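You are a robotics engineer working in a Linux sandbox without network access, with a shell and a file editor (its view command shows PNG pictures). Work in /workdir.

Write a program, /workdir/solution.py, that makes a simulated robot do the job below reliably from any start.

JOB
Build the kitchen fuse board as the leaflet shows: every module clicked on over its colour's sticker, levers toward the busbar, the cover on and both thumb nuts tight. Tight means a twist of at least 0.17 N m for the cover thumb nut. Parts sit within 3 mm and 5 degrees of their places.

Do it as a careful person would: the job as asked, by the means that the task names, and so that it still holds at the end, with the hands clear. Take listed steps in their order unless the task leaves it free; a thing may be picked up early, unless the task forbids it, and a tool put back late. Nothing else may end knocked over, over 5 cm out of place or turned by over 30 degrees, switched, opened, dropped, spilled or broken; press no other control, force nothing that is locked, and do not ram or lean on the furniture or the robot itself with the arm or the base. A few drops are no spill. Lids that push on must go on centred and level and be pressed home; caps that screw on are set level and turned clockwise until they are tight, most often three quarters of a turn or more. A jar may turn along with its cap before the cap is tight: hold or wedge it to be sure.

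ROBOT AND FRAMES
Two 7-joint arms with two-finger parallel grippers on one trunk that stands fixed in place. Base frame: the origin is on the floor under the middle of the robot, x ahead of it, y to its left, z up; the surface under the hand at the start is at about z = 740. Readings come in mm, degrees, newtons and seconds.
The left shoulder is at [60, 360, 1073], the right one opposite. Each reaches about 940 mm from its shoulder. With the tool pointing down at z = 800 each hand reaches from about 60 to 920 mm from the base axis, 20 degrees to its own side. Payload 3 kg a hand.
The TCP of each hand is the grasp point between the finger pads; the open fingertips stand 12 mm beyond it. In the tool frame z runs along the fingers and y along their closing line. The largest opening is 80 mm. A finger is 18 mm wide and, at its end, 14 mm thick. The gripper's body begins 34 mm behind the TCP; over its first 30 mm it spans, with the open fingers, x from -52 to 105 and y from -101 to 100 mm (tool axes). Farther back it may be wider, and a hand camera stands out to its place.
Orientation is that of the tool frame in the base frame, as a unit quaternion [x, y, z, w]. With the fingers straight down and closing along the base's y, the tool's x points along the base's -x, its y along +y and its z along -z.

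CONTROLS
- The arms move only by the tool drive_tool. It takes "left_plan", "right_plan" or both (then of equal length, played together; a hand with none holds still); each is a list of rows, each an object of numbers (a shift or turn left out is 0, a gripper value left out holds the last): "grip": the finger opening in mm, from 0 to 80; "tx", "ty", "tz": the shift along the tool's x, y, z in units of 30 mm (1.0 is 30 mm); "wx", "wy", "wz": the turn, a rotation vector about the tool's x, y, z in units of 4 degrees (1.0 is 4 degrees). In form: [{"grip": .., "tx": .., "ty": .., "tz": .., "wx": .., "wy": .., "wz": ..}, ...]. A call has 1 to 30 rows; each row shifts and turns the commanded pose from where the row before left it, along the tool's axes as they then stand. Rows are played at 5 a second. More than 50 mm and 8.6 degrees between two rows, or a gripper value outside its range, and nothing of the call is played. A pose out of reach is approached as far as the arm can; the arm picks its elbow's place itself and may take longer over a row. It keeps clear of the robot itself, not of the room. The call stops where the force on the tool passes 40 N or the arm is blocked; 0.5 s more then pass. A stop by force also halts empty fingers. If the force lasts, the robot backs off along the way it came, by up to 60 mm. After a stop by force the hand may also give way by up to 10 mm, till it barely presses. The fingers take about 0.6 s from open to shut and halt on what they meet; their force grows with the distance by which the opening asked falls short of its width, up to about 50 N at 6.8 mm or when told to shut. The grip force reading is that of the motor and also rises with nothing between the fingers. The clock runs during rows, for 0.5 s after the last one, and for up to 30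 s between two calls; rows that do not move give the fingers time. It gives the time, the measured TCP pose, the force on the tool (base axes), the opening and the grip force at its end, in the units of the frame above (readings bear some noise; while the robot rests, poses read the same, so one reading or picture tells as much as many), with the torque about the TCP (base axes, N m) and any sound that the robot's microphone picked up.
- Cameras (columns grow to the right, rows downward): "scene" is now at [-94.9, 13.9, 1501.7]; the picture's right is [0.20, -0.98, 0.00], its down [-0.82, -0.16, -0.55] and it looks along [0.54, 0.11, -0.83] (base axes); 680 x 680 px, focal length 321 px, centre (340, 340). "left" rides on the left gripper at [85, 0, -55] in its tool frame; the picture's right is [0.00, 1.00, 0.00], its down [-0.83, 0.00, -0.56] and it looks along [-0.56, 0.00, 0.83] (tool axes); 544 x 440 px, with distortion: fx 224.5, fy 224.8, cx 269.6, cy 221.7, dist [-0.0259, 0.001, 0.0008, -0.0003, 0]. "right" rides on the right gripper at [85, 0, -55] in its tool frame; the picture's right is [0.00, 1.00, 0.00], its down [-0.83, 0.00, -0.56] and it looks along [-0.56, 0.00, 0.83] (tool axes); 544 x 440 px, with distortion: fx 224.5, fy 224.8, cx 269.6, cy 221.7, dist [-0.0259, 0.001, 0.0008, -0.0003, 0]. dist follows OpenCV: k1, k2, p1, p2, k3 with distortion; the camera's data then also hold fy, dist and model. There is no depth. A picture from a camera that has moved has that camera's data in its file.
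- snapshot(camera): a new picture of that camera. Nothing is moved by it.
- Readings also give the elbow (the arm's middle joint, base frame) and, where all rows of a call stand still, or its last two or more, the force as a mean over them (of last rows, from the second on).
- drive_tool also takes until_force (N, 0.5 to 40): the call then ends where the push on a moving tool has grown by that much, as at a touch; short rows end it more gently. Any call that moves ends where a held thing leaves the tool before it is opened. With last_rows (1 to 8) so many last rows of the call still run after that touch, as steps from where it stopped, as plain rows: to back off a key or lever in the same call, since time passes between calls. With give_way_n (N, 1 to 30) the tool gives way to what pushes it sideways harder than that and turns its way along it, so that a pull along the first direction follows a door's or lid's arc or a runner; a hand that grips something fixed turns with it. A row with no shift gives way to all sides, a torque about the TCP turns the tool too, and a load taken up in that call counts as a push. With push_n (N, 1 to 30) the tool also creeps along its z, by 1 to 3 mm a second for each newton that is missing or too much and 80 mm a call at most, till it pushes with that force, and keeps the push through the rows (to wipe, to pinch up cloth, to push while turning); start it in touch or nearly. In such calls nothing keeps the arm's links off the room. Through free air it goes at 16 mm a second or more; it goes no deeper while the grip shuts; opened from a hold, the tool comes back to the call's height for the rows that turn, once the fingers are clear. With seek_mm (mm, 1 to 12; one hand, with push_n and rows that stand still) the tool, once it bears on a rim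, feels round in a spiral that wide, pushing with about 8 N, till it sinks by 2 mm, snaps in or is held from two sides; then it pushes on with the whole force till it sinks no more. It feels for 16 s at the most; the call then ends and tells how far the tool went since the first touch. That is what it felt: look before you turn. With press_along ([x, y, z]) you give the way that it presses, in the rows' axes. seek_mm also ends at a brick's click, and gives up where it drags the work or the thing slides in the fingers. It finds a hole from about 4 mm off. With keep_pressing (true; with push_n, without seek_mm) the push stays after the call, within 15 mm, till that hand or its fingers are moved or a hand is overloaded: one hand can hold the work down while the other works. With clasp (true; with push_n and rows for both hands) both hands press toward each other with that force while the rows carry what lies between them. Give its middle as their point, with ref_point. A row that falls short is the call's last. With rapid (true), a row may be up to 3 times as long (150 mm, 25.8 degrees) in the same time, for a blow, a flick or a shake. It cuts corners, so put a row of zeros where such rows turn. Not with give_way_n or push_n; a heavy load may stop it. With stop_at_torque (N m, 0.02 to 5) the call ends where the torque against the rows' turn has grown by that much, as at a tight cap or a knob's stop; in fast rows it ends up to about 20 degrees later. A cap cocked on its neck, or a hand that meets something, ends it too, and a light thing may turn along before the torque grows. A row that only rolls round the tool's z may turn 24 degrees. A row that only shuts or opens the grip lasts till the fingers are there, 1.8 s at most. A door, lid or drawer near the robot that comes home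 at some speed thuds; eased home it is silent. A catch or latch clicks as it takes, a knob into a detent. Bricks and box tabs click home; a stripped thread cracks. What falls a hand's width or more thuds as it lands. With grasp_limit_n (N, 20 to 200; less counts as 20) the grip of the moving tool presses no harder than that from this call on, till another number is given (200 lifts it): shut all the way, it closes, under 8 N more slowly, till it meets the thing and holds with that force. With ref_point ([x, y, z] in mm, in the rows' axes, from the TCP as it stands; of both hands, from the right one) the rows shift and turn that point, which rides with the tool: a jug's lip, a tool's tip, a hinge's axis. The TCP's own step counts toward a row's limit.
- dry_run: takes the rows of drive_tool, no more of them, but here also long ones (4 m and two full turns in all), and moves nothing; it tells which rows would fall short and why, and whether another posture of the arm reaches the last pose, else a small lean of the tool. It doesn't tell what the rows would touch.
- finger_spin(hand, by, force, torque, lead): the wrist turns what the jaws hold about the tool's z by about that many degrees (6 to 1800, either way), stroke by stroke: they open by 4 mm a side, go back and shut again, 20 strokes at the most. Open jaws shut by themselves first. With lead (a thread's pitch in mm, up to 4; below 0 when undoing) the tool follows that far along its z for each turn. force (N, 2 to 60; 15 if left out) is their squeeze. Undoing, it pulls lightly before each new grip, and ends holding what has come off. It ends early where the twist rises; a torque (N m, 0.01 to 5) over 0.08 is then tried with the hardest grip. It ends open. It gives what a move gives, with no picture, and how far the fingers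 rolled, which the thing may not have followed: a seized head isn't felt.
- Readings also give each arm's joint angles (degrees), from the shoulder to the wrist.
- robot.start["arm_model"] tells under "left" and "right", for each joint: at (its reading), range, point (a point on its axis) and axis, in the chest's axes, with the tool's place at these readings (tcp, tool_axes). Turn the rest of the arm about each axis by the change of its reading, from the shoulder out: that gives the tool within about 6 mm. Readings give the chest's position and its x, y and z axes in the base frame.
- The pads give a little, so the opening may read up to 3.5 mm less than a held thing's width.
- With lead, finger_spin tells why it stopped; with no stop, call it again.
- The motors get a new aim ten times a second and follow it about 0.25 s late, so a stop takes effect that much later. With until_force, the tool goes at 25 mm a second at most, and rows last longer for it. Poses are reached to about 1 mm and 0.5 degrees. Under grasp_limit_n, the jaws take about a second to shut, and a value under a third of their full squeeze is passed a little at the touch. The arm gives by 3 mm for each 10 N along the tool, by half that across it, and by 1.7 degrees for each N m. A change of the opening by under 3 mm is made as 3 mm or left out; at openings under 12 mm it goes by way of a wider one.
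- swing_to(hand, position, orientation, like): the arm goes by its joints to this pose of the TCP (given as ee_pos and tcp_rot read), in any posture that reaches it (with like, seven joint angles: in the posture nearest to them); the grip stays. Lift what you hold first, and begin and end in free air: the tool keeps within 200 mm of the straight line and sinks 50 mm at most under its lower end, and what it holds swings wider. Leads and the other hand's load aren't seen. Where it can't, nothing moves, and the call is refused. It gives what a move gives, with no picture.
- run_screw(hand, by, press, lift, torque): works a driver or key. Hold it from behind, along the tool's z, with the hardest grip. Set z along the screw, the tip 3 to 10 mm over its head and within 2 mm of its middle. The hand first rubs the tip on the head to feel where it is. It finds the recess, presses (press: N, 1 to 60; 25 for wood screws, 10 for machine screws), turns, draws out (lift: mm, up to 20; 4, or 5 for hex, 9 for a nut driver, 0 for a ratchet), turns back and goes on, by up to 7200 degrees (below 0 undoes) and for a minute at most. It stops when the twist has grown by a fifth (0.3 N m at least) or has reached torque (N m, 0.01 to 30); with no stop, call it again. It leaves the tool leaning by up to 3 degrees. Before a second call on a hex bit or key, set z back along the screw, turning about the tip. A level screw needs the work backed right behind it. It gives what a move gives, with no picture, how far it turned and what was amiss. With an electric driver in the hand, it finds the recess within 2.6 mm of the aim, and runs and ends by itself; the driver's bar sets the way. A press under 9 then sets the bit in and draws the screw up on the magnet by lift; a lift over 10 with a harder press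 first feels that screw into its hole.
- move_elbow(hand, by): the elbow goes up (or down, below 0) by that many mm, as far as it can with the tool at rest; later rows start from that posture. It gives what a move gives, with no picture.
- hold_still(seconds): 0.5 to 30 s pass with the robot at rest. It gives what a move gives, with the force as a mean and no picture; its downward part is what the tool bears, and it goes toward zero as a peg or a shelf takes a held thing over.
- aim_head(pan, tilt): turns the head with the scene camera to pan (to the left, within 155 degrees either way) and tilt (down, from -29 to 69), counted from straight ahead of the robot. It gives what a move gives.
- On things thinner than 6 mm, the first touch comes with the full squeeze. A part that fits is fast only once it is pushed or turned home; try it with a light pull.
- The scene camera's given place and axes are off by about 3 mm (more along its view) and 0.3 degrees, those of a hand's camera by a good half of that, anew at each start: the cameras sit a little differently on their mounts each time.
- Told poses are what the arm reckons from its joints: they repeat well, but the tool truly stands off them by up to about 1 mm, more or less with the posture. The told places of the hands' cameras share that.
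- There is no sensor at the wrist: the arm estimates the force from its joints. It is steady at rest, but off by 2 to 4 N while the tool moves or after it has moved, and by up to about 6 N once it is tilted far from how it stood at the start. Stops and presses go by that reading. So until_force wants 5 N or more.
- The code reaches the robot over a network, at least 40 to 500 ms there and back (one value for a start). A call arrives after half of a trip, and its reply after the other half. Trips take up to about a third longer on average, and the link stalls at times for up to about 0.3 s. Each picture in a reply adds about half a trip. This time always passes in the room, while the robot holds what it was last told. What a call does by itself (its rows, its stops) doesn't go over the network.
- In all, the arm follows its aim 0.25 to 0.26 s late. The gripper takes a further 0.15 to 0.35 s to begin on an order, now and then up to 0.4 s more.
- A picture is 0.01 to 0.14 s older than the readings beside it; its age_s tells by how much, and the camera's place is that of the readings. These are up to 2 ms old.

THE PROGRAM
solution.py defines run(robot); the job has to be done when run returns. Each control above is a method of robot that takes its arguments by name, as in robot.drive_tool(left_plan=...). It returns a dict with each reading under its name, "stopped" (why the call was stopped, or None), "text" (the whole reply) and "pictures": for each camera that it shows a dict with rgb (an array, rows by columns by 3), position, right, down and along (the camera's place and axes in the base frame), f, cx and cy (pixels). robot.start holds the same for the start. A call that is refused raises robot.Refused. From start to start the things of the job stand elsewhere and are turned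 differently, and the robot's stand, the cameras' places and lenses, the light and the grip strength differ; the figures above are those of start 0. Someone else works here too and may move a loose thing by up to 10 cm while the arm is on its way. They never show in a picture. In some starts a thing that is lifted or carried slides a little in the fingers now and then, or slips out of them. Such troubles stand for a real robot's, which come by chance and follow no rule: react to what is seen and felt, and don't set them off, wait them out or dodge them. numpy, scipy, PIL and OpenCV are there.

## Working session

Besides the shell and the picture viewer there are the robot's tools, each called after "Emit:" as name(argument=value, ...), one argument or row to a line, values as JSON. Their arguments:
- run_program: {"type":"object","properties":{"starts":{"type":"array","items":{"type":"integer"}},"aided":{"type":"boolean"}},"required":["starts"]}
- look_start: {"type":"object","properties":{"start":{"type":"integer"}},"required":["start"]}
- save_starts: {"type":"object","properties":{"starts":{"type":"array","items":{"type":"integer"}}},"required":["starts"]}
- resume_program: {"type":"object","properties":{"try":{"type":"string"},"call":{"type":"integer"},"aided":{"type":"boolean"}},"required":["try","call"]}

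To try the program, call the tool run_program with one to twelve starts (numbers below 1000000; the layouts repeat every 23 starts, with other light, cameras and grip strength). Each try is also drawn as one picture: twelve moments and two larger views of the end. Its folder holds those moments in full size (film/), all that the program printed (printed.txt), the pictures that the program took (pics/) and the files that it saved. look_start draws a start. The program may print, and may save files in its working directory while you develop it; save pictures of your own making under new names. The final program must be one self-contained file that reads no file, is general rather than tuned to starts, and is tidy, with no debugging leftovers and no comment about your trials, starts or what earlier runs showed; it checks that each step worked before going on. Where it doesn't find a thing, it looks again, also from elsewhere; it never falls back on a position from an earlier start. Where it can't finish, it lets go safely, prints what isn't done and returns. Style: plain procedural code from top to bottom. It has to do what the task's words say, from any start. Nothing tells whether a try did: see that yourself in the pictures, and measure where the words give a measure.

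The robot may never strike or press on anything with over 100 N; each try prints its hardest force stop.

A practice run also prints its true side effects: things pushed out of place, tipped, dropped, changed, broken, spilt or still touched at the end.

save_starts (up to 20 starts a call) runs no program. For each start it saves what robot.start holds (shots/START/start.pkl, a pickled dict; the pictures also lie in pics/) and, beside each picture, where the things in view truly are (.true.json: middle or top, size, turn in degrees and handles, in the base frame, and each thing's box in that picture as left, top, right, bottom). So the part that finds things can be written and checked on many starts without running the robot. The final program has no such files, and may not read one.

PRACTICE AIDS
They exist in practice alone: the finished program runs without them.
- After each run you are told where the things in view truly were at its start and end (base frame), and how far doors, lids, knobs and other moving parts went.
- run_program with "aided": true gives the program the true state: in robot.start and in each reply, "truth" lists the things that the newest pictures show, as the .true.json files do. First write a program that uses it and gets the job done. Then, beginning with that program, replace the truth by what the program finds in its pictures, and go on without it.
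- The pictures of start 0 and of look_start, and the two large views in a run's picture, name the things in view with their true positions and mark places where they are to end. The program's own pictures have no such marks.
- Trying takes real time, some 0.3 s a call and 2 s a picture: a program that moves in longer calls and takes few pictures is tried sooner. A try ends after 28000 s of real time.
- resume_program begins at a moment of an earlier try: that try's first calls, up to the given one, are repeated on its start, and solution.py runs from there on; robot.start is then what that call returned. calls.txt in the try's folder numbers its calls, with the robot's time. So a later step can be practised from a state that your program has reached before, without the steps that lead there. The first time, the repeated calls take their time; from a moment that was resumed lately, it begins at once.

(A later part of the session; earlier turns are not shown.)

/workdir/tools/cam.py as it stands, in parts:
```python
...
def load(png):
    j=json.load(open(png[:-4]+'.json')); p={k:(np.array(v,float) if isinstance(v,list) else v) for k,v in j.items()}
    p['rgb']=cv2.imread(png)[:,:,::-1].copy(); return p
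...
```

```bash
cd /workdir && cat tools/env.py tools/tplan.py tools/tsearch.py; ls runs shots view | head -150
```

```text
import glob,pickle,json,time,sys
import os; os.environ['OFFLINE']='1'
exec(''.join(open(f).read() for f in sorted(glob.glob('/workdir/src/*.py'))+['/workdir/exp/dev.py']))
np.set_printoptions(precision=2, suppress=True, linewidth=200)
for _k,_b in kind_blocks().items(): build_model(_k,_b)
M0=frame(CAMERA_AT,(0,CAMERA_LEAN,0))@frame(turn=(0,0,90)); JOB['mounts']={h:M0 for h in SIDE}
def tile(ims,cols):
    H=max(i.shape[0] for i in ims);W=max(i.shape[1] for i in ims)
    M=np.zeros(((len(ims)+cols-1)//cols*H,cols*W,3),np.uint8)
    for k,i in enumerate(ims): M[k//cols*H:k//cols*H+i.shape[0],k%cols*W:k%cols*W+i.shape[1]]=i
    return M
def save(f,im): cv2.imwrite(f,np.ascontiguousarray(im[:,:,::-1]))
def draw(view,things,others=(),size=None,scale=2,gamma=.7,pad=10):
    U=[]
    for t in things:
        P=apply(t['pose'],MODELS[t['kind']]['edges']); U.append(project(view,P[in_sight(view,P,[*things,*others])])[0])
    uv=np.concatenate(U) if U else np.zeros((0,2))
    if size and len(uv): lo=uv.min(0)-pad; hi=uv.max(0)+pad; s=size/(hi-lo).max()
    else: lo=np.zeros(2); hi=np.array([544,390.]); s=size/544 if size else scale
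    im=cv2.warpAffine((255*(view['image']/255)**gamma).astype(np.uint8),np.array([[s,0,-s*lo[0]],[0,s,-s*lo[1]]]),tuple(((hi-lo)*s).astype(int)),flags=cv2.INTER_CUBIC)
    for k,u in enumerate(U):
        for q in (u-lo)*s: cv2.circle(im,(int(q[0]*16),int(q[1]*16)),10,((255,0,0),(0,255,255),(255,0,255))[k%3],-1,cv2.LINE_AA,4)
    return im
def survey_views(folder):
    P=pickle.load(open(folder+'/survey.pkl','rb'))
    JOB['mounts']={h:M0 for h in SIDE}
    mk=lambda p:make_view(p,p['hand'],p['tcp'],p['gap'])
    C={h:np.array([calibrate(mk(p)) for p in P if p['hand']==h]) for h in SIDE}
    JOB['mounts']={h:frame(np.median(C[h],0))@M0 for h in SIDE}
    return [mk(p) for p in P],C
def truth(s):
    T={}
    for c in ['scene','left','right']:
        for t in json.load(open(f'/workdir/shots/{s%23}/pics/000_{c}.true.json'))['things']: T[(t['name'],tuple(t['centre']))]=t
    return list(T.values())
KIND={'fuse board case':'case','fuse board cover':'cover','cable entry grommet':'grommet','yellow busbar':'busbar','red isolator':'red module','yellow safety trip':'yellow module','black hob breaker':'dark module','purple oven breaker':'purple module','blue worktop breaker':'blue module','orange washer breaker':'orange module','pink fridge breaker':'pink module','green lighting breaker':'green module','blanking module':'white module','rail end stop':'end stop'}
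def true_things(s,V):
    out=[]
    for t in truth(s):
        k=KIND.get(t['name'])
        if not k: continue
        m=MODELS[k]['middle']; c=[]
        for tilt in ((90,-90) if t['tilt']>45 else (0,)):
          for dy in ((0,90,180,270) if tilt else (0,)):
            th=dict(kind=k,pose=flat(*t['centre'][:2],740.3+(m[2] if not tilt else t['size'][0]/2),t['yaw']+dy)@frame(turn=(0,tilt,0))@frame(-m))
            c.append(fit(th,V,np.array([3,3,.5,.1,.1,3.])))
        out.append(max(c,key=lambda r:r['sharpness']))
    return out
JOB['table']=740.0; JOB['tints']={}
PAL=np.array([[60,110,50],[255,255,255],[128,128,128],[0,130,130],[255,0,0],[255,220,0],[255,128,0],[255,130,200],[140,0,200],[0,90,255],[0,255,0]])
def paint(m): return (PAL[m.argmax(-1)]*(m.max(-1,keepdims=True)/255)).astype(np.uint8)
WANT=[('case',1),('cover',1),('busbar',1),('earth bar',1),('neutral bar',1)]+[(c+' module',1) for c in ('red','yellow','purple','blue','orange','pink','green','dark','white')]+[('end stop',2),('nut',2),('grommet',3)]
def against(s,t):
    c=[(np.linalg.norm(centre_of(t)[:2]-u['centre'][:2]),u) for u in truth(s) if KIND.get(u['name'])==t['kind']]
    if not c: return 'n/a'
    d,u=min(c,key=lambda a:a[0]); yaw=np.degrees(np.arctan2(t['pose'][1,0],t['pose'][0,0]))
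    return 'err %.1f'%d+(' yaw %.1f'%wrap(yaw-u['yaw']) if u['tilt']<45 else ' lying' if abs(t['pose'][2,2])<.5 else ' NOT LYING')
_d=pickle.load(open('/workdir/shots/0/start.pkl','rb')); JOB['arms']=_d['arm_model']; JOB['chest']=frame(_d['chest position']); JOB['hand']='left'
def scene_of(f):
    s=int(f.split('start')[1]); c=f'/workdir/view/scene{s}.pkl'
    import os
    if not os.path.exists(c):
        V,C=survey_views(f)
        for h in SIDE: balance(h,V)
        vol=colour_volume(V,*AREA); out=table_outline(vol)
        found=search(vol,V,[k for k,n in WANT for _ in range(n)],[],out)
        for i,t in enumerate(found): t['number']=i
        pickle.dump({'things':found,'over table':out,'strangers':strangers(V,found,out)},open(c,'wb'))
    JOB.update(pickle.load(open(c,'rb'))); JOB['case']=[t for t in JOB['things'] if t['kind']=='case'][0]
def map_picture(extra=()):
    im=np.zeros((*JOB['over table'].shape,3),np.uint8); im[JOB['over table']>0]=(0,60,0)
    for P,col in ((JOB['strangers'],(1,.3,.3)),(np.concatenate([top_points(t) for t in JOB['things']]),(1,1,3))):
        P=P[np.argsort(P[:,2])]; c=np.round((P[:,:2]-AREA[0])/CELL).astype(int); ok=((c>=0)&(c<np.array(im.shape[1::-1])-1)).all(1)
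        for dx in (0,1):
            for dy in (0,1): im[c[ok,1]+dy*(col[2]<1),c[ok,0]+dx*(col[2]<1)]=np.clip((50+(P[ok,2:]-740)*.7)*col,0,255)
    for x,y in extra: cv2.circle(im,(int((x-AREA[0][0])/CELL),int((y-AREA[0][1])/CELL)),3,(255,255,0),-1)
    return im[::-1].copy()
def records(folder):
    """logged fits of a run, each with its picture"""
    import re
    R=[]
    with open(folder+'/fits.pkl','rb') as f:
        while True:
            try: R.append(pickle.load(f))
            except EOFError: break
    if os.path.exists(folder+'/i%04d.png'%R[0]['call']):
        for r in R: r['view']['image']=np.ascontiguousarray(cv2.imread(folder+'/i%04d.png'%r['call'])[:,:,::-1])
        return R
    pics=[]
    for p in sorted(glob.glob(folder+'/pics/*.json')):
        j=json.load(open(p))
        if 'scene' not in p: pics.append((p,j))
    for r in R:
        p,j=min(pics,key=lambda a:np.linalg.norm(np.array(a[1]['position'])-r['view']['camera'][:3,3])+100*np.linalg.norm(np.array(a[1]['along'])-r['view']['camera'][:3,2]))
        j=dict(j,rgb=cv2.imread(p[:-5]+'.png')[:,:,::-1]); r['view']['image']=make_view(j,'left',[0,0,0],0)['image']; r['pic']=p
    return R
def closeups(folder,kind):
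    D=pickle.load(open(folder+'/close.pkl','rb')); out=[]
    for s in D['shots']:
        if s['thing']['kind']==kind:
            s['view']['image']=cv2.imdecode(s['view']['image'],1); s['others']=[t for t in D['things'] if t['number']!=s['thing']['number']]; s['run']=folder; out.append(s)
    return out
exec(open('/workdir/tools/env.py').read())
ims=[]
for f in sys.argv[2:]:
    scene_of(f); ims.append(map_picture([s[:2] for s in free_spots(obstacles(JOB['things']),50)])); print(f); T0=time.time()
    for kind,seats in steps():
        out=[]; t0=time.time()
        th=[t for t in JOB['things'] if t['kind']==kind and 'seat' not in t][0]
        for k in range(4):
            o=next((o for o in (plan(th,seats,m) for m in (1,2,3)) if o),None)
            if not o: out.append('NO PLAN'); break
            JOB['hand']=o['hand']; a=yaw_pitch(th['pose']@o['grasp']); b=yaw_pitch(o['goal']@o['grasp'])
            out.append('%s s%d %s y%d p%d>y%d p%d g%d w%.0f'%(o['hand'][0],o['site'],o['grasp'][:3,3].round(0).astype(int),*np.round(a),*np.round(b),o['gap']-o['width'],o['worth'])+('' if 'seat' in o else ' @%d,%d'%tuple(o['goal'][:2,3])))
            th['pose']=o['goal']
            if 'seat' in o: break
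        th['seat']=seats[0]; th['pose']=JOB['case']['pose']@seats[0]
        if sys.argv[1]=='v' or len(out)>2 or 'NO PLAN' in out: print(' %-13s %.1fs'%(kind,time.time()-t0),' | '.join(out))
    print('total',round(time.time()-T0))
save('view/a.png',tile(ims,4))
exec(open('/workdir/tools/env.py').read())
for f in sys.argv[1:]:
    s=int(f.split('start')[1])
    V,C=survey_views(f)
    for h in SIDE: balance(h,V)
    t0=time.time(); vol=colour_volume(V,(120,-560),(1050,520)); JOB['debug']=[]
    allowed=table_outline(vol); kinds=[k for k,n in WANT for _ in range(n)]
    found=search(vol,V,kinds,[],allowed); out=[]
    for t in found:
        k=t['kind']; kinds.remove(k); r=[u for u in found if u['kind']==k]
        alt=max([u['merit'] for u in JOB['debug'] if u['kind']==k and not overlaps(u,[w for w in found if w['kind']!=k]) and all(np.linalg.norm(centre_of(u)-centre_of(t))>3 or abs(u['pose'][2,2]-t['pose'][2,2])>.5 or (k not in TWO_WAY and u['pose'][:3,1]@t['pose'][:3,1]<0) for t in r)]+[0])
        a=against(s,t); bad=a!='n/a' and k!='end stop' and (float(a.split()[1])>3 or 'NOT' in a or (k not in TWO_WAY and 'yaw' in a and abs(float(a.split()[3]))>4))
        if bad or alt>.7*t['merit'] or t['merit']<.12: print(s,'%-14s'%k,centre_of(t).round(0),'m %.2f c %.2f s %.2f merit %.2f alt %.2f'%(t['match'],t['colour'],t['sharpness'],t['merit'],alt/t['merit']),a)
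    print(s,'missing',kinds,'time',round(time.time()-t0,1),'min merit %.2f'%min(t['merit'] for t in found))
    pickle.dump(found,open(f'view/found{s}.pkl','wb'))
runs:
003_start0
004_start0
005_start0
006_start0
007_start0
008_start0
009_start0
010_start23
010_start30
010_start33
010_start37
011_start23
012_start23
013_start30
013_start46

shots:
0
1
10
11
12
13
14
15
16
17
18
19
2
20
21
22
3
4
5
6
7
8
9

view:
a.png
b.png
case.pkl
found23.pkl
found30.pkl
found33.pkl
found37.pkl
l0.png
l1.png
l2.png
l3.png
l4.png
l5.png
l6.png
l7.png
l8.png
s1.png
s11.png
s14.png
s21.png
s4.png
s7.png
scene33.pkl
true.pkl
```

View /workdir/start0/pics/000_scene.png

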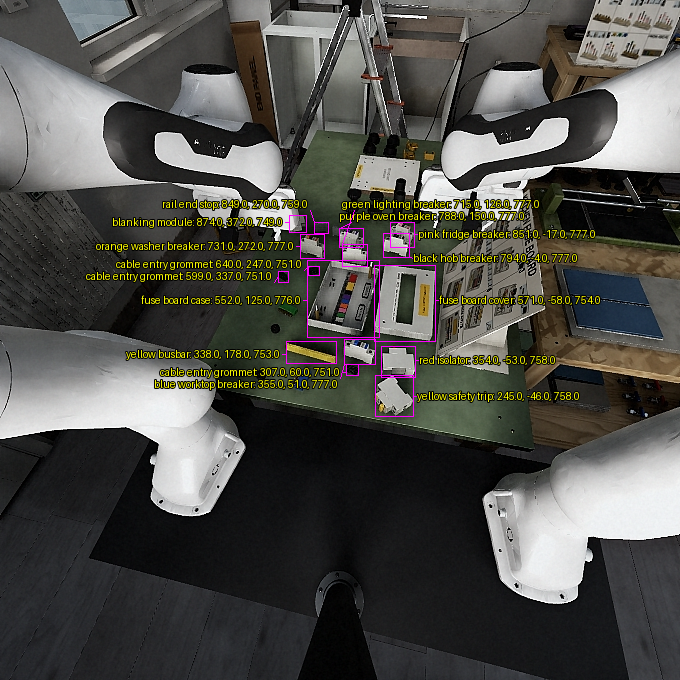

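```bash
cd /workdir && cat runs/011_start23/printed.txt | tail -20; grep -v 'step' runs/011_start23/log.txt | cut -c1-220 | head -90; ls runs/011_start23 | grep state
```

```text
survey at call 26 missing []
survey at call 115 missing []
left to do ['neutral bar', 'earth bar', 'red module', 'yellow module', 'dark module', 'purple module', 'blue module', 'orange module', 'pink module', 'green module', 'white module', 'end stop', 'end stop', 'cover', 'nut', 'nut']
[26 24s] survey: cover [572 -58] up 0.52; case [552 126] up 0.35; yellow module [245 -46] (0, -90, 0) 0.45; red module [354 -53] (0, -90, 0) 0.42; purple module [789 150] up 0.33; green module [716 126] up 0.32; busbar [
[26 24s] checkpoint grommet cpu 27
[26 24s] ===  grommet [599.3 337.3 750.5] left site 0 [ 0.   0.  28.5] y61 p0 > y177 p0 slack 13 worth 17 SEAT
[26 24s] travel right [ 330. -450. 1120.] [-0. -0.] lifts 0 0 
[29 60s] travel left [599.3 337.3 857.5] [61.  0.] lifts 0 0 
[32 67s]   fit seen grommet shift [-0.7  0.3  0. ] turn [ 0.  -0.  -0.5] sharp 0.18 colour 0.94 n 139 doubt [0.22, 0.39, 0.49, 0.1, 0.1, 0.57]
[36 70s]   fit seen grommet shift [-1.2 -1.9  0.3] turn [-0.  -0.  -0.8] sharp 0.19 colour 0.95 n 136 doubt [0.24, 0.43, 0.44, 0.1, 0.1, 0.43]
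[43 77s] gripped 10.8 of 9.4 force 42.5
[43 77s] travel left [599.5  44.5 860.1] [177.   0.] lifts 30 30 
[44 78s] travel left [599.5  44.5 860.1] [177.   0.] lifts 0 30 
[47 85s]   fit load grommet shift [-0.6 -0.1 -0.1] turn [ 0.3  4.3 -0.5] sharp 0.34 colour 0.49 n 66 doubt [0.88, 0.09, 0.82, 0.32, 2.16, 0.3]
[47 85s]   fit case case shift [-0.5 -0.5 -0.1] turn [ 0.1 -0.2  0.1] sharp 0.61 colour 0.78 n 1238 doubt [0.03, 0.04, 0.08, 0.06, 0.04, 0.02]
[53 92s]   fit load grommet shift [ 0.8 -0.2 -0.7] turn [-0.1  3.6 -0.3] sharp 0.37 colour 0.45 n 66 doubt [0.88, 0.1, 0.75, 0.32, 1.85, 0.31]
[53 92s]   fit case case shift [-0.3  0.2 -1.2] turn [ 0.1 -0.2  0. ] sharp 0.54 colour 0.77 n 954 doubt [0.03, 0.04, 0.06, 0.05, 0.03, 0.02]
[53 92s] line up miss [ 0.  -0.5 -1.4]
[57 95s] ## above off [ 0.7  0.2 25.9] turn [-0.1 -0.1 -0.1] F [-0.1 -0.5  0.7] T [0.05, 0.13, 0.05] op 10.8
[58 96s]    ! drive_tool {'until_force': 7} ["stopped in row 4 (left hand): the force on the tool changed by as much as was asked; the commanded pose now lies on the row's line, as far along as the tool got"]
[58 96s] ## down off [ 0.6  0.2 20.8] turn [ 0.1  0.1 -0.1] F [-0.6  0.2  0.7] T [-0.01, 0.06, 0.06] op 10.8
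[59 101s]    ! drive_tool {'push_n': 10, 'seek_mm': 3} ['the left tool went since the first touch: [2.3, 0.8, -7.0]', 'stopped in row 3 (left hand): it sank and bears again, or is held from two sides; the commanded pose 
[59 101s] ## seek off [-1.8 -0.3 13.3] turn [0.2 0.7 0. ] F [-1.   0.2  0.6] T [-0.07, 0.1, 0.16] op 10.8
[60 103s] ## push 10 off [-1.7 -0.2 13. ] turn [0.2 0.9 0.2] F [ 4.  -2.2 11.2] T [-0.1, 0.1, 0.23] op 10.8
[61 104s] ## push 20 off [-1.7 -0.2 12.8] turn [0.2 1.1 0.3] F [ 7.8 -3.8 18.8] T [-0.13, 0.18, 0.26] op 10.8
[62 106s] ## push 30 off [-1.5 -0.2 11.7] turn [0.2 1.1 0.2] F [14.4 -5.7 28. ] T [-0.17, 0.16, 0.27] op 10.8
[63 107s] ## rest off [-1.5 -0.1 11.2] turn [0.2 1.2 0.3] F [14.2 -5.3 27.1] T [-0.12, 0.23, 0.29] op 10.8
[64 107s]   fit load grommet shift [ 1.   0.1 -0.9] turn [-0.1  2.9 -0.4] sharp 0.37 colour 0.46 n 68 doubt [0.92, 0.09, 0.76, 0.31, 1.7, 0.28]
[64 107s]   fit case case shift [-0.1  0.3 -1. ] turn [ 0.1 -0.2  0. ] sharp 0.47 colour 0.71 n 759 doubt [0.04, 0.04, 0.05, 0.04, 0.03, 0.02]
[64 107s]    in case [-3.8  0.3 11.8] [0.3 4.1 0.7]
[65 110s] ## open off [-1.6  0.  10.7] turn [0.1 1.4 0.3] F [-0.7  0.1  0.4] T [-0.03, 0.09, 0.14] op 16.8
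[67 111s]   fit case case shift [ 0.2 -0.3 -0.9] turn [ 0.1 -0.2 -0. ] sharp 0.55 colour 0.74 n 1099 doubt [0.03, 0.04, 0.06, 0.05, 0.03, 0.02]
[67 111s]   fit after grommet shift [ 5.4 -0.4  5.4] turn [-1.5 -0.4 -0.2] sharp 0.50 colour 0.00 n 122 doubt [0.89, 0.15, 0.78, 0.49, 1.91, 0.38]
[67 111s]    seated [-5.5  0.4  5.4] [ 1.5  0.5 -0.2]
[67 111s] checkpoint grommet cpu 36
[67 111s] ===  grommet [641.9 246.5 751.5] left site 0 [ 0.   4.  21.5] y121 p30 > y-3 p30 slack 13 worth 17 SEAT
[68 120s] travel left [639.8 249.9 851.5] [121.  30.] lifts 30 30 
[69 121s] travel left [639.8 249.9 851.5] [121.  30.] lifts 0 30 
[72 128s]   fit seen grommet shift [-1.2  0.1  0.2] turn [ 0.  -0.  -1.6] sharp 0.28 colour 0.94 n 124 doubt [0.2, 0.29, 0.49, 0.1, 0.1, 0.63]
[77 132s]   fit seen grommet shift [-0.  -0.3  0. ] turn [-0.   0.   0.1] sharp 0.27 colour 0.95 n 121 doubt [0.17, 0.26, 0.48, 0.1, 0.1, 0.38]
[84 139s] gripped 11.5 of 9.4 force 41.3
[86 141s] travel left [ 330.  300. 1050.] [-0. 20.] lifts 0 0 
[88 145s] travel right [ 330. -100. 1050.] [-0. 20.] lifts 0 30 
[115 169s] survey: cover [572 -58] up 0.52; case [552 124] up 0.35; yellow module [245 -46] (0, -90, 0) 0.46; red module [354 -52] (0, -90, 0) 0.43; purple module [789 150] up 0.34; green module [716 126] up 0.33; blue m
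[115 169s] ===  grommet [641.5 247.1 751.4] left site 0 [ 0.   8.  21.5] y119 p30 > y-3 p30 slack 13 worth 16 SEAT
[115 169s] travel right [ 330. -450. 1120.] [-0. -0.] lifts 0 30 
[118 205s] travel left [637.6 254.1 851.4] [119.  30.] lifts 0 0 
[121 212s]   fit seen grommet shift [-0.9 -0.3  0.1] turn [ 0.  -0.  -1.1] sharp 0.28 colour 0.95 n 122 doubt [0.19, 0.28, 0.49, 0.1, 0.1, 0.61]
[124 214s]   fit seen grommet shift [-0.1 -0.2  0.2] turn [0.  0.  0.2] sharp 0.28 colour 0.96 n 118 doubt [0.16, 0.24, 0.48, 0.1, 0.1, 0.38]
[131 221s] gripped 11.3 of 9.4 force 42.1
[131 221s] travel left [555.9  47.2 852.8] [-3. 30.] lifts 60 0 
[132 222s] travel left [555.9  47.2 852.8] [-3. 30.] lifts 0 0 
[135 225s]   fit load grommet shift [ 2.4  0.1 -3.2] turn [ 0.1 -2.5  0.5] sharp 0.30 colour 0.97 n 88 doubt [0.64, 0.1, 0.59, 0.28, 1.34, 0.31]
[135 225s]   fit case case shift [-1.  -0.6  0.7] turn [0.1 0.1 0. ] sharp 0.62 colour 0.86 n 1074 doubt [0.06, 0.05, 0.09, 0.07, 0.05, 0.03]
[141 231s]   fit load grommet shift [ 0.7  0.2 -0.8] turn [0.1 1.1 0. ] sharp 0.30 colour 0.94 n 106 doubt [0.64, 0.09, 0.58, 0.28, 1.44, 0.31]
[141 231s]   fit case case shift [-0.   0.1 -0.7] turn [0.2 0.1 0. ] sharp 0.49 colour 0.85 n 837 doubt [0.06, 0.05, 0.07, 0.06, 0.06, 0.03]
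[141 231s] line up miss [-0.2 -0.1 -1.7]
[142 232s] ## above off [-0.2 -0.2 26. ] turn [0.2 0.1 0. ] F [ 0.5 -1.1  1.7] T [0.05, 0.16, 0.07] op 11.3
[143 235s]    ! drive_tool {'until_force': 7} ["stopped in row 9 (left hand): the force on the tool changed by as much as was asked; the commanded pose now lies on the row's line, as far along as the tool got"]
[143 235s] ## down off [ 1.1 -0.1  6.8] turn [0.2 0.1 0. ] F [-0.8 -0.9  1.3] T [0.07, -0.04, 0.02] op 11.3
[144 241s]    ! drive_tool {'push_n': 10, 'seek_mm': 3} ['the left tool went since the first touch: [-2.1, 0.6, -0.1]', 'stopped in row 3 (left hand): it sank and bears again, or is held from two sides; the commanded pos
[144 241s] ## seek off [ 3.3 -0.7  6.6] turn [ 0.1  1.2 -0.6] F [-0.8  0.7  2.8] T [0.02, -0.01, -0.07] op 11.3
[145 243s] ## push 10 off [ 2.6 -0.1  6.8] turn [ 0.1  1.3 -0.7] F [ 1.5 -0.7  9.8] T [0.02, 0.01, -0.07] op 11.3
[146 245s] ## push 20 off [2.5 0.1 6.8] turn [ 0.2  1.4 -0.7] F [ 4.6 -0.7 17.6] T [0.04, 0.03, -0.05] op 11.3
[147 246s] ## push 30 off [2.5 0.2 6.8] turn [ 0.2  1.3 -0.7] F [ 9.5 -3.1 29.9] T [0.01, 0.02, -0.06] op 11.3
[148 247s] ## rest off [2.4 0.3 6.7] turn [ 0.3  1.3 -0.6] F [ 9.3 -3.1 29.9] T [0.04, -0.02, -0.03] op 11.3
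[149 247s]   fit load grommet shift [-0.9  0.1  0.2] turn [-0.4  1.2  0.2] sharp 0.35 colour 0.88 n 112 doubt [0.65, 0.07, 0.58, 0.24, 1.52, 0.29]
[149 247s]   fit case case shift [-0.9 -0.2 -0.8] turn [ 0.4 -0.  -0.3] sharp 0.48 colour 0.84 n 685 doubt [0.06, 0.05, 0.07, 0.08, 0.05, 0.03]
[149 247s]    in case [ 0.4 -0.   6.4] [ 0.4  0.  -0.7]
[150 250s] ## open off [2.4 0.3 6.7] turn [ 0.3  1.3 -0.6] F [-1.   0.4  1.5] T [0.02, -0.02, -0.06] op 17.2
[152 251s]   fit case case shift [-0.4  0.3 -0.7] turn [0.1 0.  0.1] sharp 0.52 colour 0.83 n 932 doubt [0.06, 0.04, 0.07, 0.06, 0.06, 0.03]
[152 251s]   fit after grommet shift [ 0.8  0.4 -0.2] turn [-1.8 -1.  -1. ] sharp 0.33 colour 0.00 n 133 doubt [0.42, 0.1, 1.21, 0.53, 1.42, 0.39]
[152 251s]    seated [-1.  -0.1 -0.2] [ 1.7  1.1 -1. ]
[152 251s] checkpoint grommet cpu 80
[152 251s] ===  grommet [307.1  60.6 751.6] right site 1 [ 0.   0.  21.5] y169 p15 > y-120 p15 slack 14 worth 26 to [257.5 425. ]
[152 251s] travel left [ 330.  450. 1120.] [-0. -0.] lifts 30 0 
[153 260s] travel left [ 330.  450. 1120.] [-0. -0.] lifts 0 0 
[156 265s] travel right [307.1  60.6 851.6] [169.  15.] lifts 0 150 
[159 270s]   fit seen grommet shift [ 1.6 -0.6 -0.5] turn [ 0.  0. -1.] sharp 0.32 colour 0.86 n 83 doubt [0.24, 0.19, 0.48, 0.1, 0.1, 0.92]
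[164 273s]   fit seen grommet shift [-0.4  0.6 -0.8] turn [0.  0.  0.6] sharp 0.59 colour 0.77 n 91 doubt [0.25, 0.1, 0.37, 0.1, 0.1, 0.52]
[171 281s] gripped 29.4 of 30.0 force 42.2
[171 281s] travel right [257.5 425.  791.8] [-120.   15.] lifts 60 0 
[172 282s] travel right [257.5 425.  791.8] [-120.   15.] lifts 0 0 
[172 282s] swing refused it found no way there; nothing moved
[175 285s]   fit load grommet shift [-0.   0.1 -1.1] turn [ 0.   1.9 -0. ] sharp 0.41 colour 0.95 n 49 doubt [1.28, 0.33, 0.89, 0.34, 1.8, 0.37]
[177 288s] set down [0.2 0.6 1.6] [-0.2, 0.3, 3.3]
[179 290s] ===  grommet [257.7 425.6 751.8] right site 0 [ 0.   0.  24.5] y150 p-30 > y177 p-30 slack 13 worth 17 SEAT
[180 292s] travel right [257.7 425.6 854.8] [150. -30.] lifts 0 30 
[183 295s]   fit seen grommet shift [ 0.1 -0.6 -0.2] turn [-0.   0.   0.8] sharp 0.35 colour 0.95 n 132 doubt [0.49, 0.3, 0.45, 0.1, 0.1, 0.38]
[188 298s]   fit seen grommet shift [-1.4  0.6 -0.7] turn [ 0.  -0.  -0.5] sharp 0.33 colour 0.75 n 122 doubt [0.88, 0.54, 0.33, 0.1, 0.1, 0.35]
[195 305s] gripped 11.3 of 9.4 force 41.8
[195 305s] travel right [493.7  50.4 856.8] [177. -30.] lifts 30 60 
[196 306s] travel right [493.7  50.4 856.8] [177. -30.] lifts 0 30 
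state0026.pkl
state0067.pkl
state0152.pkl
state0216.pkl
state0256.pkl
```

```bash
cd /workdir && ls -la view/l*.png && python -c "
import cv2,glob
for f in sorted(glob.glob('view/l*.png')): print(f,cv2.imread(f).shape)"; grep -v 'step' runs/012_start23/log.txt | cut -c1-200 | head -70
```

```text
-rw-r--r-- 1 agent agent 916937 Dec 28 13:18 view/l0.png
-rw-r--r-- 1 agent agent 978411 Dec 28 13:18 view/l1.png
-rw-r--r-- 1 agent agent 927404 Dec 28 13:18 view/l2.png
-rw-r--r-- 1 agent agent 888158 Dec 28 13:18 view/l3.png
-rw-r--r-- 1 agent agent 898308 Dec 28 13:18 view/l4.png
-rw-r--r-- 1 agent agent 893757 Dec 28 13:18 view/l5.png
-rw-r--r-- 1 agent agent 894510 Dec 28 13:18 view/l6.png
-rw-r--r-- 1 agent agent 831092 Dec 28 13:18 view/l7.png
-rw-r--r-- 1 agent agent 829552 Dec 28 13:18 view/l8.png
view/l0.png (700, 1088, 3)
view/l1.png (700, 1088, 3)
view/l2.png (700, 1088, 3)
view/l3.png (700, 1088, 3)
view/l4.png (700, 1088, 3)
view/l5.png (700, 1088, 3)
view/l6.png (700, 1088, 3)
view/l7.png (700, 1088, 3)
view/l8.png (700, 1088, 3)
[279 402s]    ! drive_tool {} ['stopped in row 1 (right hand): the force on the tool passed its limit at 42 N (the readings are from after the stop); the commanded pose is now the measured one']
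[282 404s]   fit case case shift [ 1.9 -0.3  0.9] turn [0.2 0.2 0.3] sharp 0.25 colour 0.80 n 1165 doubt [0.07, 0.05, 0.08, 0.06, 0.05, 0.03]
[282 404s]   fit after busbar shift [-0.3  0.6  1.8] turn [-0.2  1.  -1.2] sharp 0.51 colour 0.00 n 238 doubt [0.3, 0.15, 0.43, 0.57, 0.33, 0.06]
[282 404s]    seated [ 0.5 -0.5  1.8] [ 0.3 -0.9 -1.2]
[282 404s] ===  dark module [794.7  -3.7 777.2] left site 0 [ 0.   0.  64.5] y169 p15 > y176 p15 slack 14 worth 19 SEAT
[282 404s] travel right [ 330. -450. 1120.] [-0. -0.] lifts 0 30 
[285 411s] travel left [794.7  -3.7 894.7] [169.  15.] lifts 0 0 
[288 416s]   fit seen dark module shift [-0.7 -0.5 -0.1] turn [-0.  -0.   0.3] sharp 0.61 colour 0.76 n 236 doubt [0.15, 0.08, 0.35, 0.09, 0.09, 0.2]
[293 420s]   fit seen dark module shift [-0.4  0.5 -0.4] turn [ 0.  -0.1  0. ] sharp 0.57 colour 0.68 n 253 doubt [0.11, 0.05, 0.19, 0.09, 0.08, 0.15]
[300 427s] gripped 44.6 of 45.0 force 41.7
[300 427s] travel left [564.1 123.9 895.8] [176.  15.] lifts 30 30 
[301 428s] travel left [564.1 123.9 895.8] [176.  15.] lifts 0 30 
[304 432s]   fit load dark module shift [-1.4  0.   2.6] turn [-0.2  1.8  0.3] sharp 0.34 colour 0.61 n 198 doubt [0.2, 0.07, 0.18, 0.15, 0.23, 0.2]
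[304 432s]   fit case case shift [ 1.9 -1.3 -0.5] turn [-0.  -0.1  1.3] sharp 0.50 colour 0.79 n 821 doubt [0.06, 0.09, 0.11, 0.12, 0.07, 0.04]
[309 438s]   fit load dark module shift [-1.  -0.2  2.2] turn [ 0.1 -0.5  0.1] sharp 0.31 colour 0.49 n 207 doubt [0.2, 0.07, 0.2, 0.16, 0.23, 0.21]
[309 438s]   fit case case shift [-0.4 -0.2 -0.6] turn [ 0.  -0.2  0.1] sharp 0.50 colour 0.75 n 834 doubt [0.04, 0.06, 0.06, 0.07, 0.04, 0.02]
[309 438s] line up miss [2.7 0.6 1.9]
[314 442s]   fit load dark module shift [-0.1  0.1  2.1] turn [ 0.2 -1.8 -0.1] sharp 0.49 colour 0.54 n 205 doubt [0.17, 0.06, 0.18, 0.12, 0.18, 0.15]
[314 442s]   fit case case shift [ 0.  -0.1 -0.8] turn [ 0.  -0.2 -0. ] sharp 0.51 colour 0.77 n 841 doubt [0.04, 0.07, 0.06, 0.07, 0.04, 0.02]
[314 442s] line up miss [-1.4  0.3  2.3]
[319 446s]   fit load dark module shift [-0. -0. -0.] turn [ 0.  -0.5 -0. ] sharp 0.47 colour 0.57 n 203 doubt [0.18, 0.07, 0.18, 0.13, 0.17, 0.16]
[319 446s]   fit case case shift [-0.   0.2 -0.9] turn [ 0.  -0.2 -0. ] sharp 0.51 colour 0.76 n 846 doubt [0.04, 0.07, 0.06, 0.08, 0.04, 0.02]
[319 446s] line up miss [ 0.   0.3 -0.6]
[322 448s] ## above off [-0.2  0.1  9. ] turn [ 0.1 -0.1 -0.1] F [ 0.4  0.2 -0.7] T [0.05, 0.06, -0.02] op 44.4
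[348 468s]    ! drive_tool {} ['heard: snap']
[358 475s]   fit load dark module shift [-0.6 -0.2  0. ] turn [ 0.3 -0.8  0.1] sharp 0.49 colour 0.56 n 198 doubt [0.17, 0.07, 0.18, 0.13, 0.18, 0.15]
[358 475s]   fit case case shift [ 0.2 -0.  -0.6] turn [ 0.  -0.2  0. ] sharp 0.51 colour 0.76 n 831 doubt [0.04, 0.06, 0.06, 0.07, 0.04, 0.02]
[358 475s]    in case [ 0.3 -0.  -0.7] [ 0.  -0.  -0.1]
[359 476s] ## unload off [-0.  -0.1 -0.3] turn [ 0.4  0.8 -0.1] F [-1.7  1.7 22.5] T [0.02, 0.0, 0.07] op 44.4
[360 478s] ## open off [-0.  -0.1 -0.3] turn [ 0.3  0.8 -0.1] F [-0.1 -0.8 -0.1] T [0.1, -0.02, 0.05] op 50.4
[362 480s]   fit case case shift [ 0.1 -0.1 -0.6] turn [-0.1 -0.2  0. ] sharp 0.52 colour 0.75 n 1032 doubt [0.05, 0.06, 0.06, 0.08, 0.04, 0.03]
[362 480s]   fit after dark module shift [-0.3  0.   0.1] turn [0.2 0.5 0.3] sharp 0.56 colour 0.00 n 232 doubt [0.13, 0.08, 0.27, 0.18, 0.18, 0.16]
[362 480s]    seated [ 0.6 -0.1  0.1] [-0.1 -0.5  0.3]
[362 480s] ===  purple module [789.3 149.9 777.2] left site 0 [ 4.   0.  64.5] y166 p0 > y177 p0 slack 14 worth 19 SEAT
[363 482s] travel left [785.4 150.9 894.7] [166.   0.] lifts 0 30 
[366 487s]   fit seen purple module shift [-0.9  0.1 -0. ] turn [-0.   0.   0.2] sharp 0.63 colour 0.74 n 246 doubt [0.15, 0.07, 0.29, 0.09, 0.09, 0.19]
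[371 490s]   fit seen purple module shift [-0.4 -0.  -0.6] turn [-0. -0. -0.] sharp 0.58 colour 0.53 n 256 doubt [0.11, 0.05, 0.14, 0.08, 0.08, 0.16]
[378 497s] gripped 44.4 of 45.0 force 42.1
[378 497s] travel left [543.9 124.  895.8] [177.  -0.] lifts 60 60 
[379 499s] travel left [543.9 124.  895.8] [177.  -0.] lifts 0 60 
[382 502s]   fit load purple module shift [-0.2  0.   1.4] turn [-0.1 -0.2 -0.2] sharp 0.52 colour 0.50 n 225 doubt [0.12, 0.05, 0.13, 0.09, 0.16, 0.16]
[382 502s]   fit case case shift [ 0.2 -0.1 -0.7] turn [ 0.  -0.2 -0. ] sharp 0.48 colour 0.73 n 965 doubt [0.05, 0.05, 0.1, 0.06, 0.06, 0.03]
[386 507s]   fit load purple module shift [-0.7 -0.1  0.2] turn [ 0.2 -0.8  0.1] sharp 0.35 colour 0.37 n 227 doubt [0.15, 0.07, 0.13, 0.13, 0.24, 0.19]
[386 507s]   fit case case shift [-0.1  0.1 -0.7] turn [ 0.  -0.2  0. ] sharp 0.46 colour 0.72 n 872 doubt [0.04, 0.03, 0.04, 0.03, 0.03, 0.03]
[386 507s] line up miss [ 2.5  1.7 -0.3]
[391 511s]   fit load purple module shift [-0.5  0.1  0.1] turn [-0.1 -1.  -0.1] sharp 0.32 colour 0.35 n 227 doubt [0.16, 0.07, 0.14, 0.14, 0.25, 0.2]
[391 511s]   fit case case shift [-0.1 -0.1 -0.6] turn [ 0.1 -0.2 -0. ] sharp 0.44 colour 0.70 n 881 doubt [0.04, 0.04, 0.04, 0.04, 0.03, 0.03]
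[391 511s] line up miss [ 0.8 -0.3  0.3]
[392 512s]    ! drive_tool {} ['heard: pop']
[395 514s] ## above off [0.6 0.3 8.5] turn [-0.2 -0.1  0.2] F [-0.1 -0.8 -1.3] T [0.1, 0.06, 0.04] op 44.4
[421 534s]    ! drive_tool {} ['heard: snap']
[432 542s]   fit load purple module shift [-0.7 -0.  -0. ] turn [ 0.1 -1.5 -0.1] sharp 0.33 colour 0.40 n 226 doubt [0.17, 0.08, 0.14, 0.14, 0.24, 0.21]
[432 542s]   fit case case shift [-0.1  0.2 -0.8] turn [ 0.1 -0.2  0. ] sharp 0.39 colour 0.70 n 881 doubt [0.05, 0.04, 0.04, 0.03, 0.03, 0.03]
[432 542s]    in case [ 1.6 -0.1 -0.7] [ 0.1 -0.7  0. ]
[433 543s] ## unload off [ 0.9 -0.3 -0.9] turn [0.1 0.8 0. ] F [-3.3 -0.4 25.5] T [-0.14, -0.04, 0.13] op 44.4
[434 545s] ## open off [ 1.  -0.2 -0.9] turn [0.1 0.8 0. ] F [-0.3 -0.2 -0.5] T [0.04, -0.06, 0.09] op 50.4
[436 546s]   fit case case shift [ 0.1 -0.1 -0.7] turn [ 0.2 -0.3 -0. ] sharp 0.42 colour 0.66 n 1122 doubt [0.05, 0.04, 0.05, 0.04, 0.04, 0.03]
[436 546s]   fit after purple module shift [ 0.1  0.2 -0.3] turn [-0.   0.2 -0. ] sharp 0.61 colour 0.00 n 157 doubt [0.24, 0.11, 0.24, 0.23, 0.35, 0.24]
[436 546s]    seated [-0.  -0.2 -0.3] [ 0.  -0.1 -0. ]
```

View /workdir/runs/012_start23/film.png

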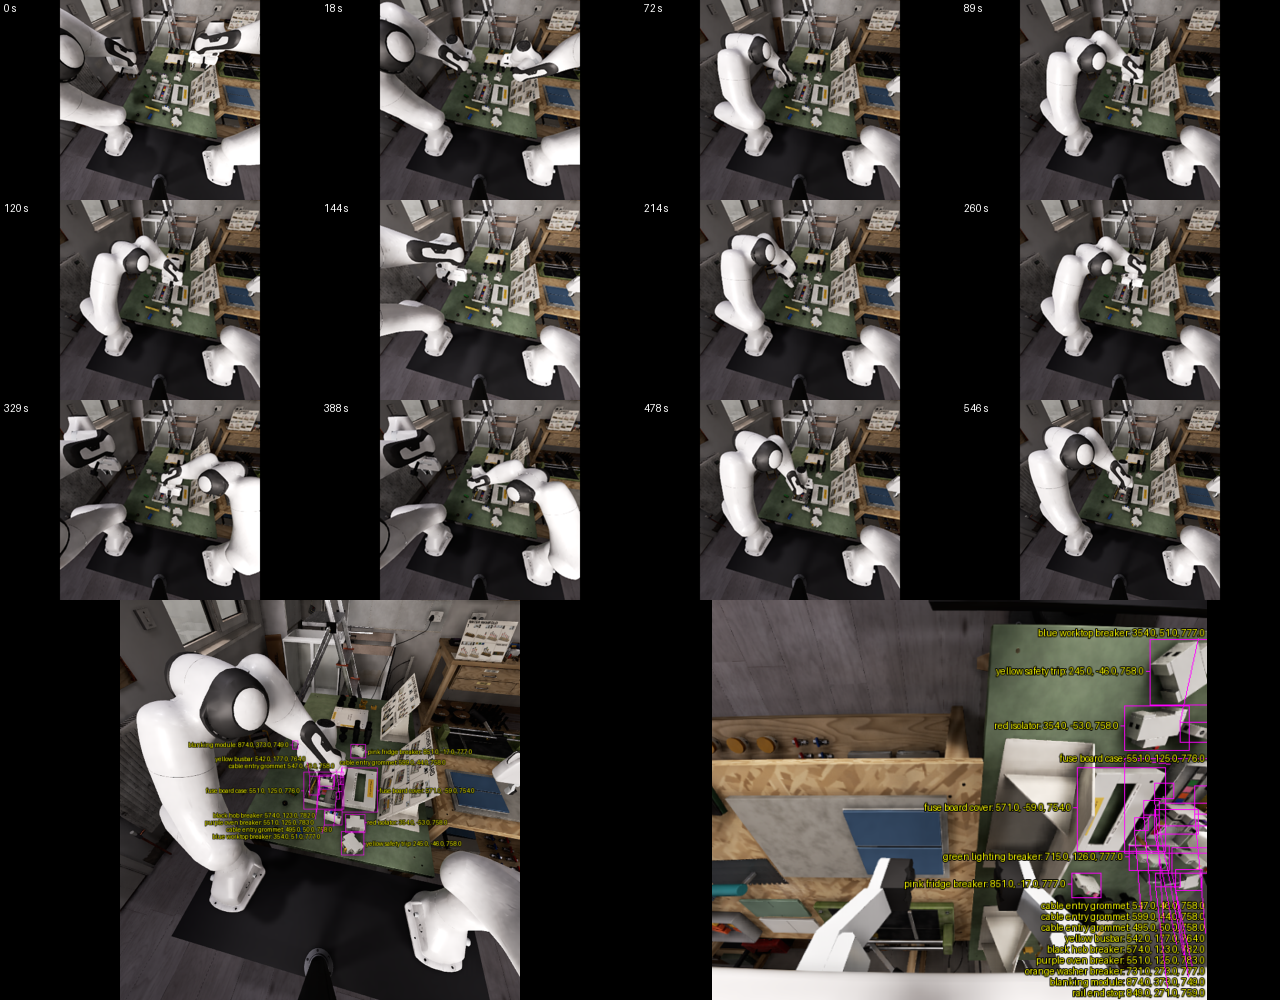

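```bash
cd /workdir && python - <<'E'
import json
d=json.load(open('shots/0/pics/000_scene.true.json'))
print([k for k in d if k!='things'])
for t in d['things']:
    if 'cover' in t['name'] or 'stop' in t['name'] or 'busbar' in t['name']: print(t)
E
grep 'step' runs/012_start23/log.txt | cut -c1-170 | sed -n '18,50p'; cat tools/edit.py
```

```text
['time_s']
{'name': 'yellow busbar', 'centre': [338.0, 178.0, 753.0], 'size': [140.0, 16.0, 27.0], 'yaw': -97.0, 'tilt': 0, 'foot_top_z': [740.0, 767.0], 'box': [286, 341, 336, 363]}
{'name': 'fuse board cover', 'centre': [571.0, -58.0, 754.0], 'size': [250.0, 160.0, 28.0], 'yaw': -180.0, 'tilt': 0, 'foot_top_z': [740.0, 768.0], 'box': [374, 265, 435, 341]}
{'name': 'rail end stop', 'centre': [849.0, 270.0, 759.0], 'size': [9.0, 48.0, 38.0], 'yaw': -165.0, 'tilt': 0, 'foot_top_z': [740.0, 778.0], 'box': [314, 222, 328, 233]}
[329 454s] ## step 5 lat [0. 0.] off [-0.6  0.2  4.3] turn [ 0.1 -0.1 -0.1] F [ 0.  -0.8 -0.8] T [0.11, -0.01, 0.0] op 44.4
[330 455s] ## step 6 lat [0. 0.] off [0.1 0.  2.2] turn [ 0.1 -0.1 -0.1] F [-0.1 -0.7 -0.6] T [0.12, -0.05, 0.03] op 44.4
[331 455s] ## step 7 lat [0. 0.] off [-0.1  0.   2. ] turn [ 0.1 -0.1 -0.1] F [ 0.  -0.8 -0.7] T [0.15, -0.03, 0.02] op 44.4
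[332 456s] ## step 8 lat [0. 0.] off [-0.2 -0.1  1.5] turn [ 0.1 -0.1 -0.1] F [ 0.1 -0.8 -0.7] T [0.14, -0.05, 0.04] op 44.4
[333 457s] ## step 9 lat [0. 0.] off [-0.2 -0.1  1. ] turn [ 0.1 -0.1 -0.1] F [ 0.5 -1.  -0.6] T [0.14, -0.05, 0.05] op 44.4
[334 458s] ## step 10 lat [0. 0.] off [-0.2  0.   0.9] turn [ 0.1 -0.1 -0.1] F [ 0.5 -1.1  2.8] T [0.1, -0.05, 0.06] op 44.4
[335 458s] ## step 11 lat [0. 0.] off [-0.2  0.1  0.9] turn [ 0.1 -0.1 -0.1] F [ 0.8 -1.5  4.9] T [0.1, -0.08, 0.04] op 44.4
[336 459s] ## step 12 lat [-0.   0.2] off [-0.2  0.1  0.9] turn [ 0.1 -0.1 -0.1] F [ 0.7 -1.3  5. ] T [0.08, -0.06, 0.07] op 44.4
[337 460s] ## step 13 lat [-0.   0.2] off [-0.3  0.2  0.9] turn [ 0.1 -0.1 -0.1] F [ 1.3 -1.7  7.2] T [0.06, -0.09, 0.05] op 44.4
[338 461s] ## step 14 lat [-0.1  0.2] off [-0.2  0.   0.8] turn [ 0.2  0.1 -0.1] F [ 1.2 -0.7  8.9] T [0.13, -0.1, 0.05] op 44.4
[339 461s] ## step 15 lat [-0.  0.] off [-0.4  0.2  0.8] turn [ 0.1 -0.1 -0.1] F [ 2.2 -2.2 11.5] T [0.01, -0.17, 0.03] op 44.4
[340 462s] ## step 16 lat [-0.2  0.2] off [-0.2  0.   0.8] turn [ 0.2  0.1 -0.1] F [ 2.2 -1.4 13.1] T [0.08, -0.16, 0.04] op 44.4
[341 463s] ## step 17 lat [-0.2  0.2] off [-0.3  0.   0.8] turn [ 0.1  0.1 -0.1] F [ 2.1 -1.3 13. ] T [0.09, -0.14, 0.04] op 44.4
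[342 464s] ## step 18 lat [-0.2  0.2] off [-0.3  0.   0.8] turn [ 0.2  0.1 -0.1] F [ 2.5 -1.4 15.1] T [0.09, -0.19, 0.06] op 44.4
[343 464s] ## step 19 lat [-0.2  0.2] off [-0.   0.1  0.7] turn [ 0.2  0.2 -0.1] F [ 1.2 -2.3 16.9] T [0.0, -0.09, 0.06] op 44.4
[344 465s] ## step 20 lat [-0.1  0.3] off [-0.2 -0.2  0.7] turn [ 0.3  0.2 -0.1] F [ 2.6 -0.7 19. ] T [0.08, -0.18, 0.07] op 44.4
[345 466s] ## step 21 lat [-0.2  0.1] off [-0.2 -0.2  0.7] turn [ 0.3  0.2 -0.1] F [ 2.5 -0.8 18.6] T [0.06, -0.16, 0.06] op 44.4
[346 467s] ## step 22 lat [-0.2  0.1] off [-0.  -0.3  0.7] turn [ 0.3  0.3 -0.1] F [ 1.7 -1.1 20.4] T [0.08, -0.12, 0.05] op 44.4
[347 468s] ## step 23 lat [-0.1  0.1] off [ 0.1 -0.2  0.6] turn [ 0.3  0.3 -0.1] F [ 2.  -1.3 22.2] T [0.05, -0.06, 0.07] op 44.4
[348 468s] ## step 24 lat [-0.2  0.2] off [-0.1 -0.1 -0.1] turn [ 0.2  0.2 -0.1] F [ 1.7 -0.8 23.3] T [-0.09, -0.24, 0.05] op 44.4
[349 469s] ## step 25 lat [-0.1  0.1] off [-0.1 -0.1 -0.1] turn [ 0.2  0.2 -0.1] F [ 1.1 -1.1 22.7] T [-0.08, -0.22, 0.05] op 44.4
[350 470s] ## step 26 lat [-0.1  0.1] off [-0.  -0.1 -0.1] turn [ 0.2  0.2 -0.1] F [ 0.6  0.2 24.3] T [-0.1, -0.23, 0.07] op 44.4
[351 471s] ## step 27 lat [-0.  0.] off [-0.1 -0.1 -0.1] turn [ 0.2  0.3 -0.1] F [ 1.3 -0.1 26.4] T [-0.11, -0.24, 0.09] op 44.4
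[352 471s] ## step 28 lat [-0.  0.] off [-0.1 -0.1 -0.1] turn [ 0.2  0.4 -0.1] F [ 2.  -0.6 28.6] T [-0.13, -0.23, 0.07] op 44.4
[353 472s] ## step 29 lat [-0.2  0.1] off [-0.1 -0.1 -0.2] turn [ 0.2  0.4 -0.1] F [ 2.7 -1.1 30.6] T [-0.11, -0.22, 0.08] op 44.4
[354 473s] ## step 30 lat [-0.2  0.1] off [-0.1 -0.1 -0.2] turn [ 0.2  0.4 -0.1] F [ 2.7 -1.  30.6] T [-0.13, -0.22, 0.07] op 44.4
[355 474s] ## step 31 lat [-0.2  0.1] off [-0.1 -0.1 -0.2] turn [ 0.3  0.5 -0.1] F [ 3.6 -1.3 32.7] T [-0.1, -0.19, 0.08] op 44.4
[356 474s] ## step 32 lat [-0.3  0.2] off [-0.  -0.1 -0.2] turn [ 0.3  0.6 -0.1] F [ 1.8 -2.1 34.2] T [-0.09, -0.19, 0.05] op 44.4
[357 475s] ## step 33 lat [-0.1  0.2] off [-0.  -0.1 -0.3] turn [ 0.4  0.8 -0.1] F [ 1.8 -0.6 35.5] T [-0.05, -0.16, 0.09] op 44.4
[397 516s] ## step 0 lat [0. 0.] off [-0.6  0.2  8.2] turn [-0.2 -0.1  0.2] F [-0.1 -0.7 -0.9] T [0.1, 0.06, 0.02] op 44.4
[398 517s] ## step 1 lat [ 0. -0.] off [-0.5  0.   7.3] turn [-0.3 -0.1  0.2] F [-0.1 -0.6 -1. ] T [0.07, 0.05, 0.04] op 44.4
[399 518s] ## step 2 lat [ 0. -0.] off [-0.4  0.   5.8] turn [-0.3 -0.1  0.2] F [-0.1 -0.6 -1. ] T [0.09, 0.01, 0.04] op 44.4
[400 518s] ## step 3 lat [ 0. -0.] off [-0.5  0.   5.6] turn [-0.2 -0.1  0.2] F [ 0.  -0.7 -0.9] T [0.09, 0.0, 0.05] op 44.4
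def sub(f,a,b):
    s=open(f).read(); assert s.count(a)==1,(f,a,s.count(a)); open(f,'w').write(s.replace(a,b))
def func(f,name,new):
    """replace a top-level function (new='' deletes it)"""
    import re
    s=open(f).read(); m=re.search(r'^def %s\(.*?(?=^\S|\Z)'%name,s,re.S|re.M); assert m,(f,name)
    tail=s[m.end():]; open(f,'w').write(s[:m.start()]+(new.strip('\n')+('\n\n\n' if tail else '\n') if new else '')+tail)
```

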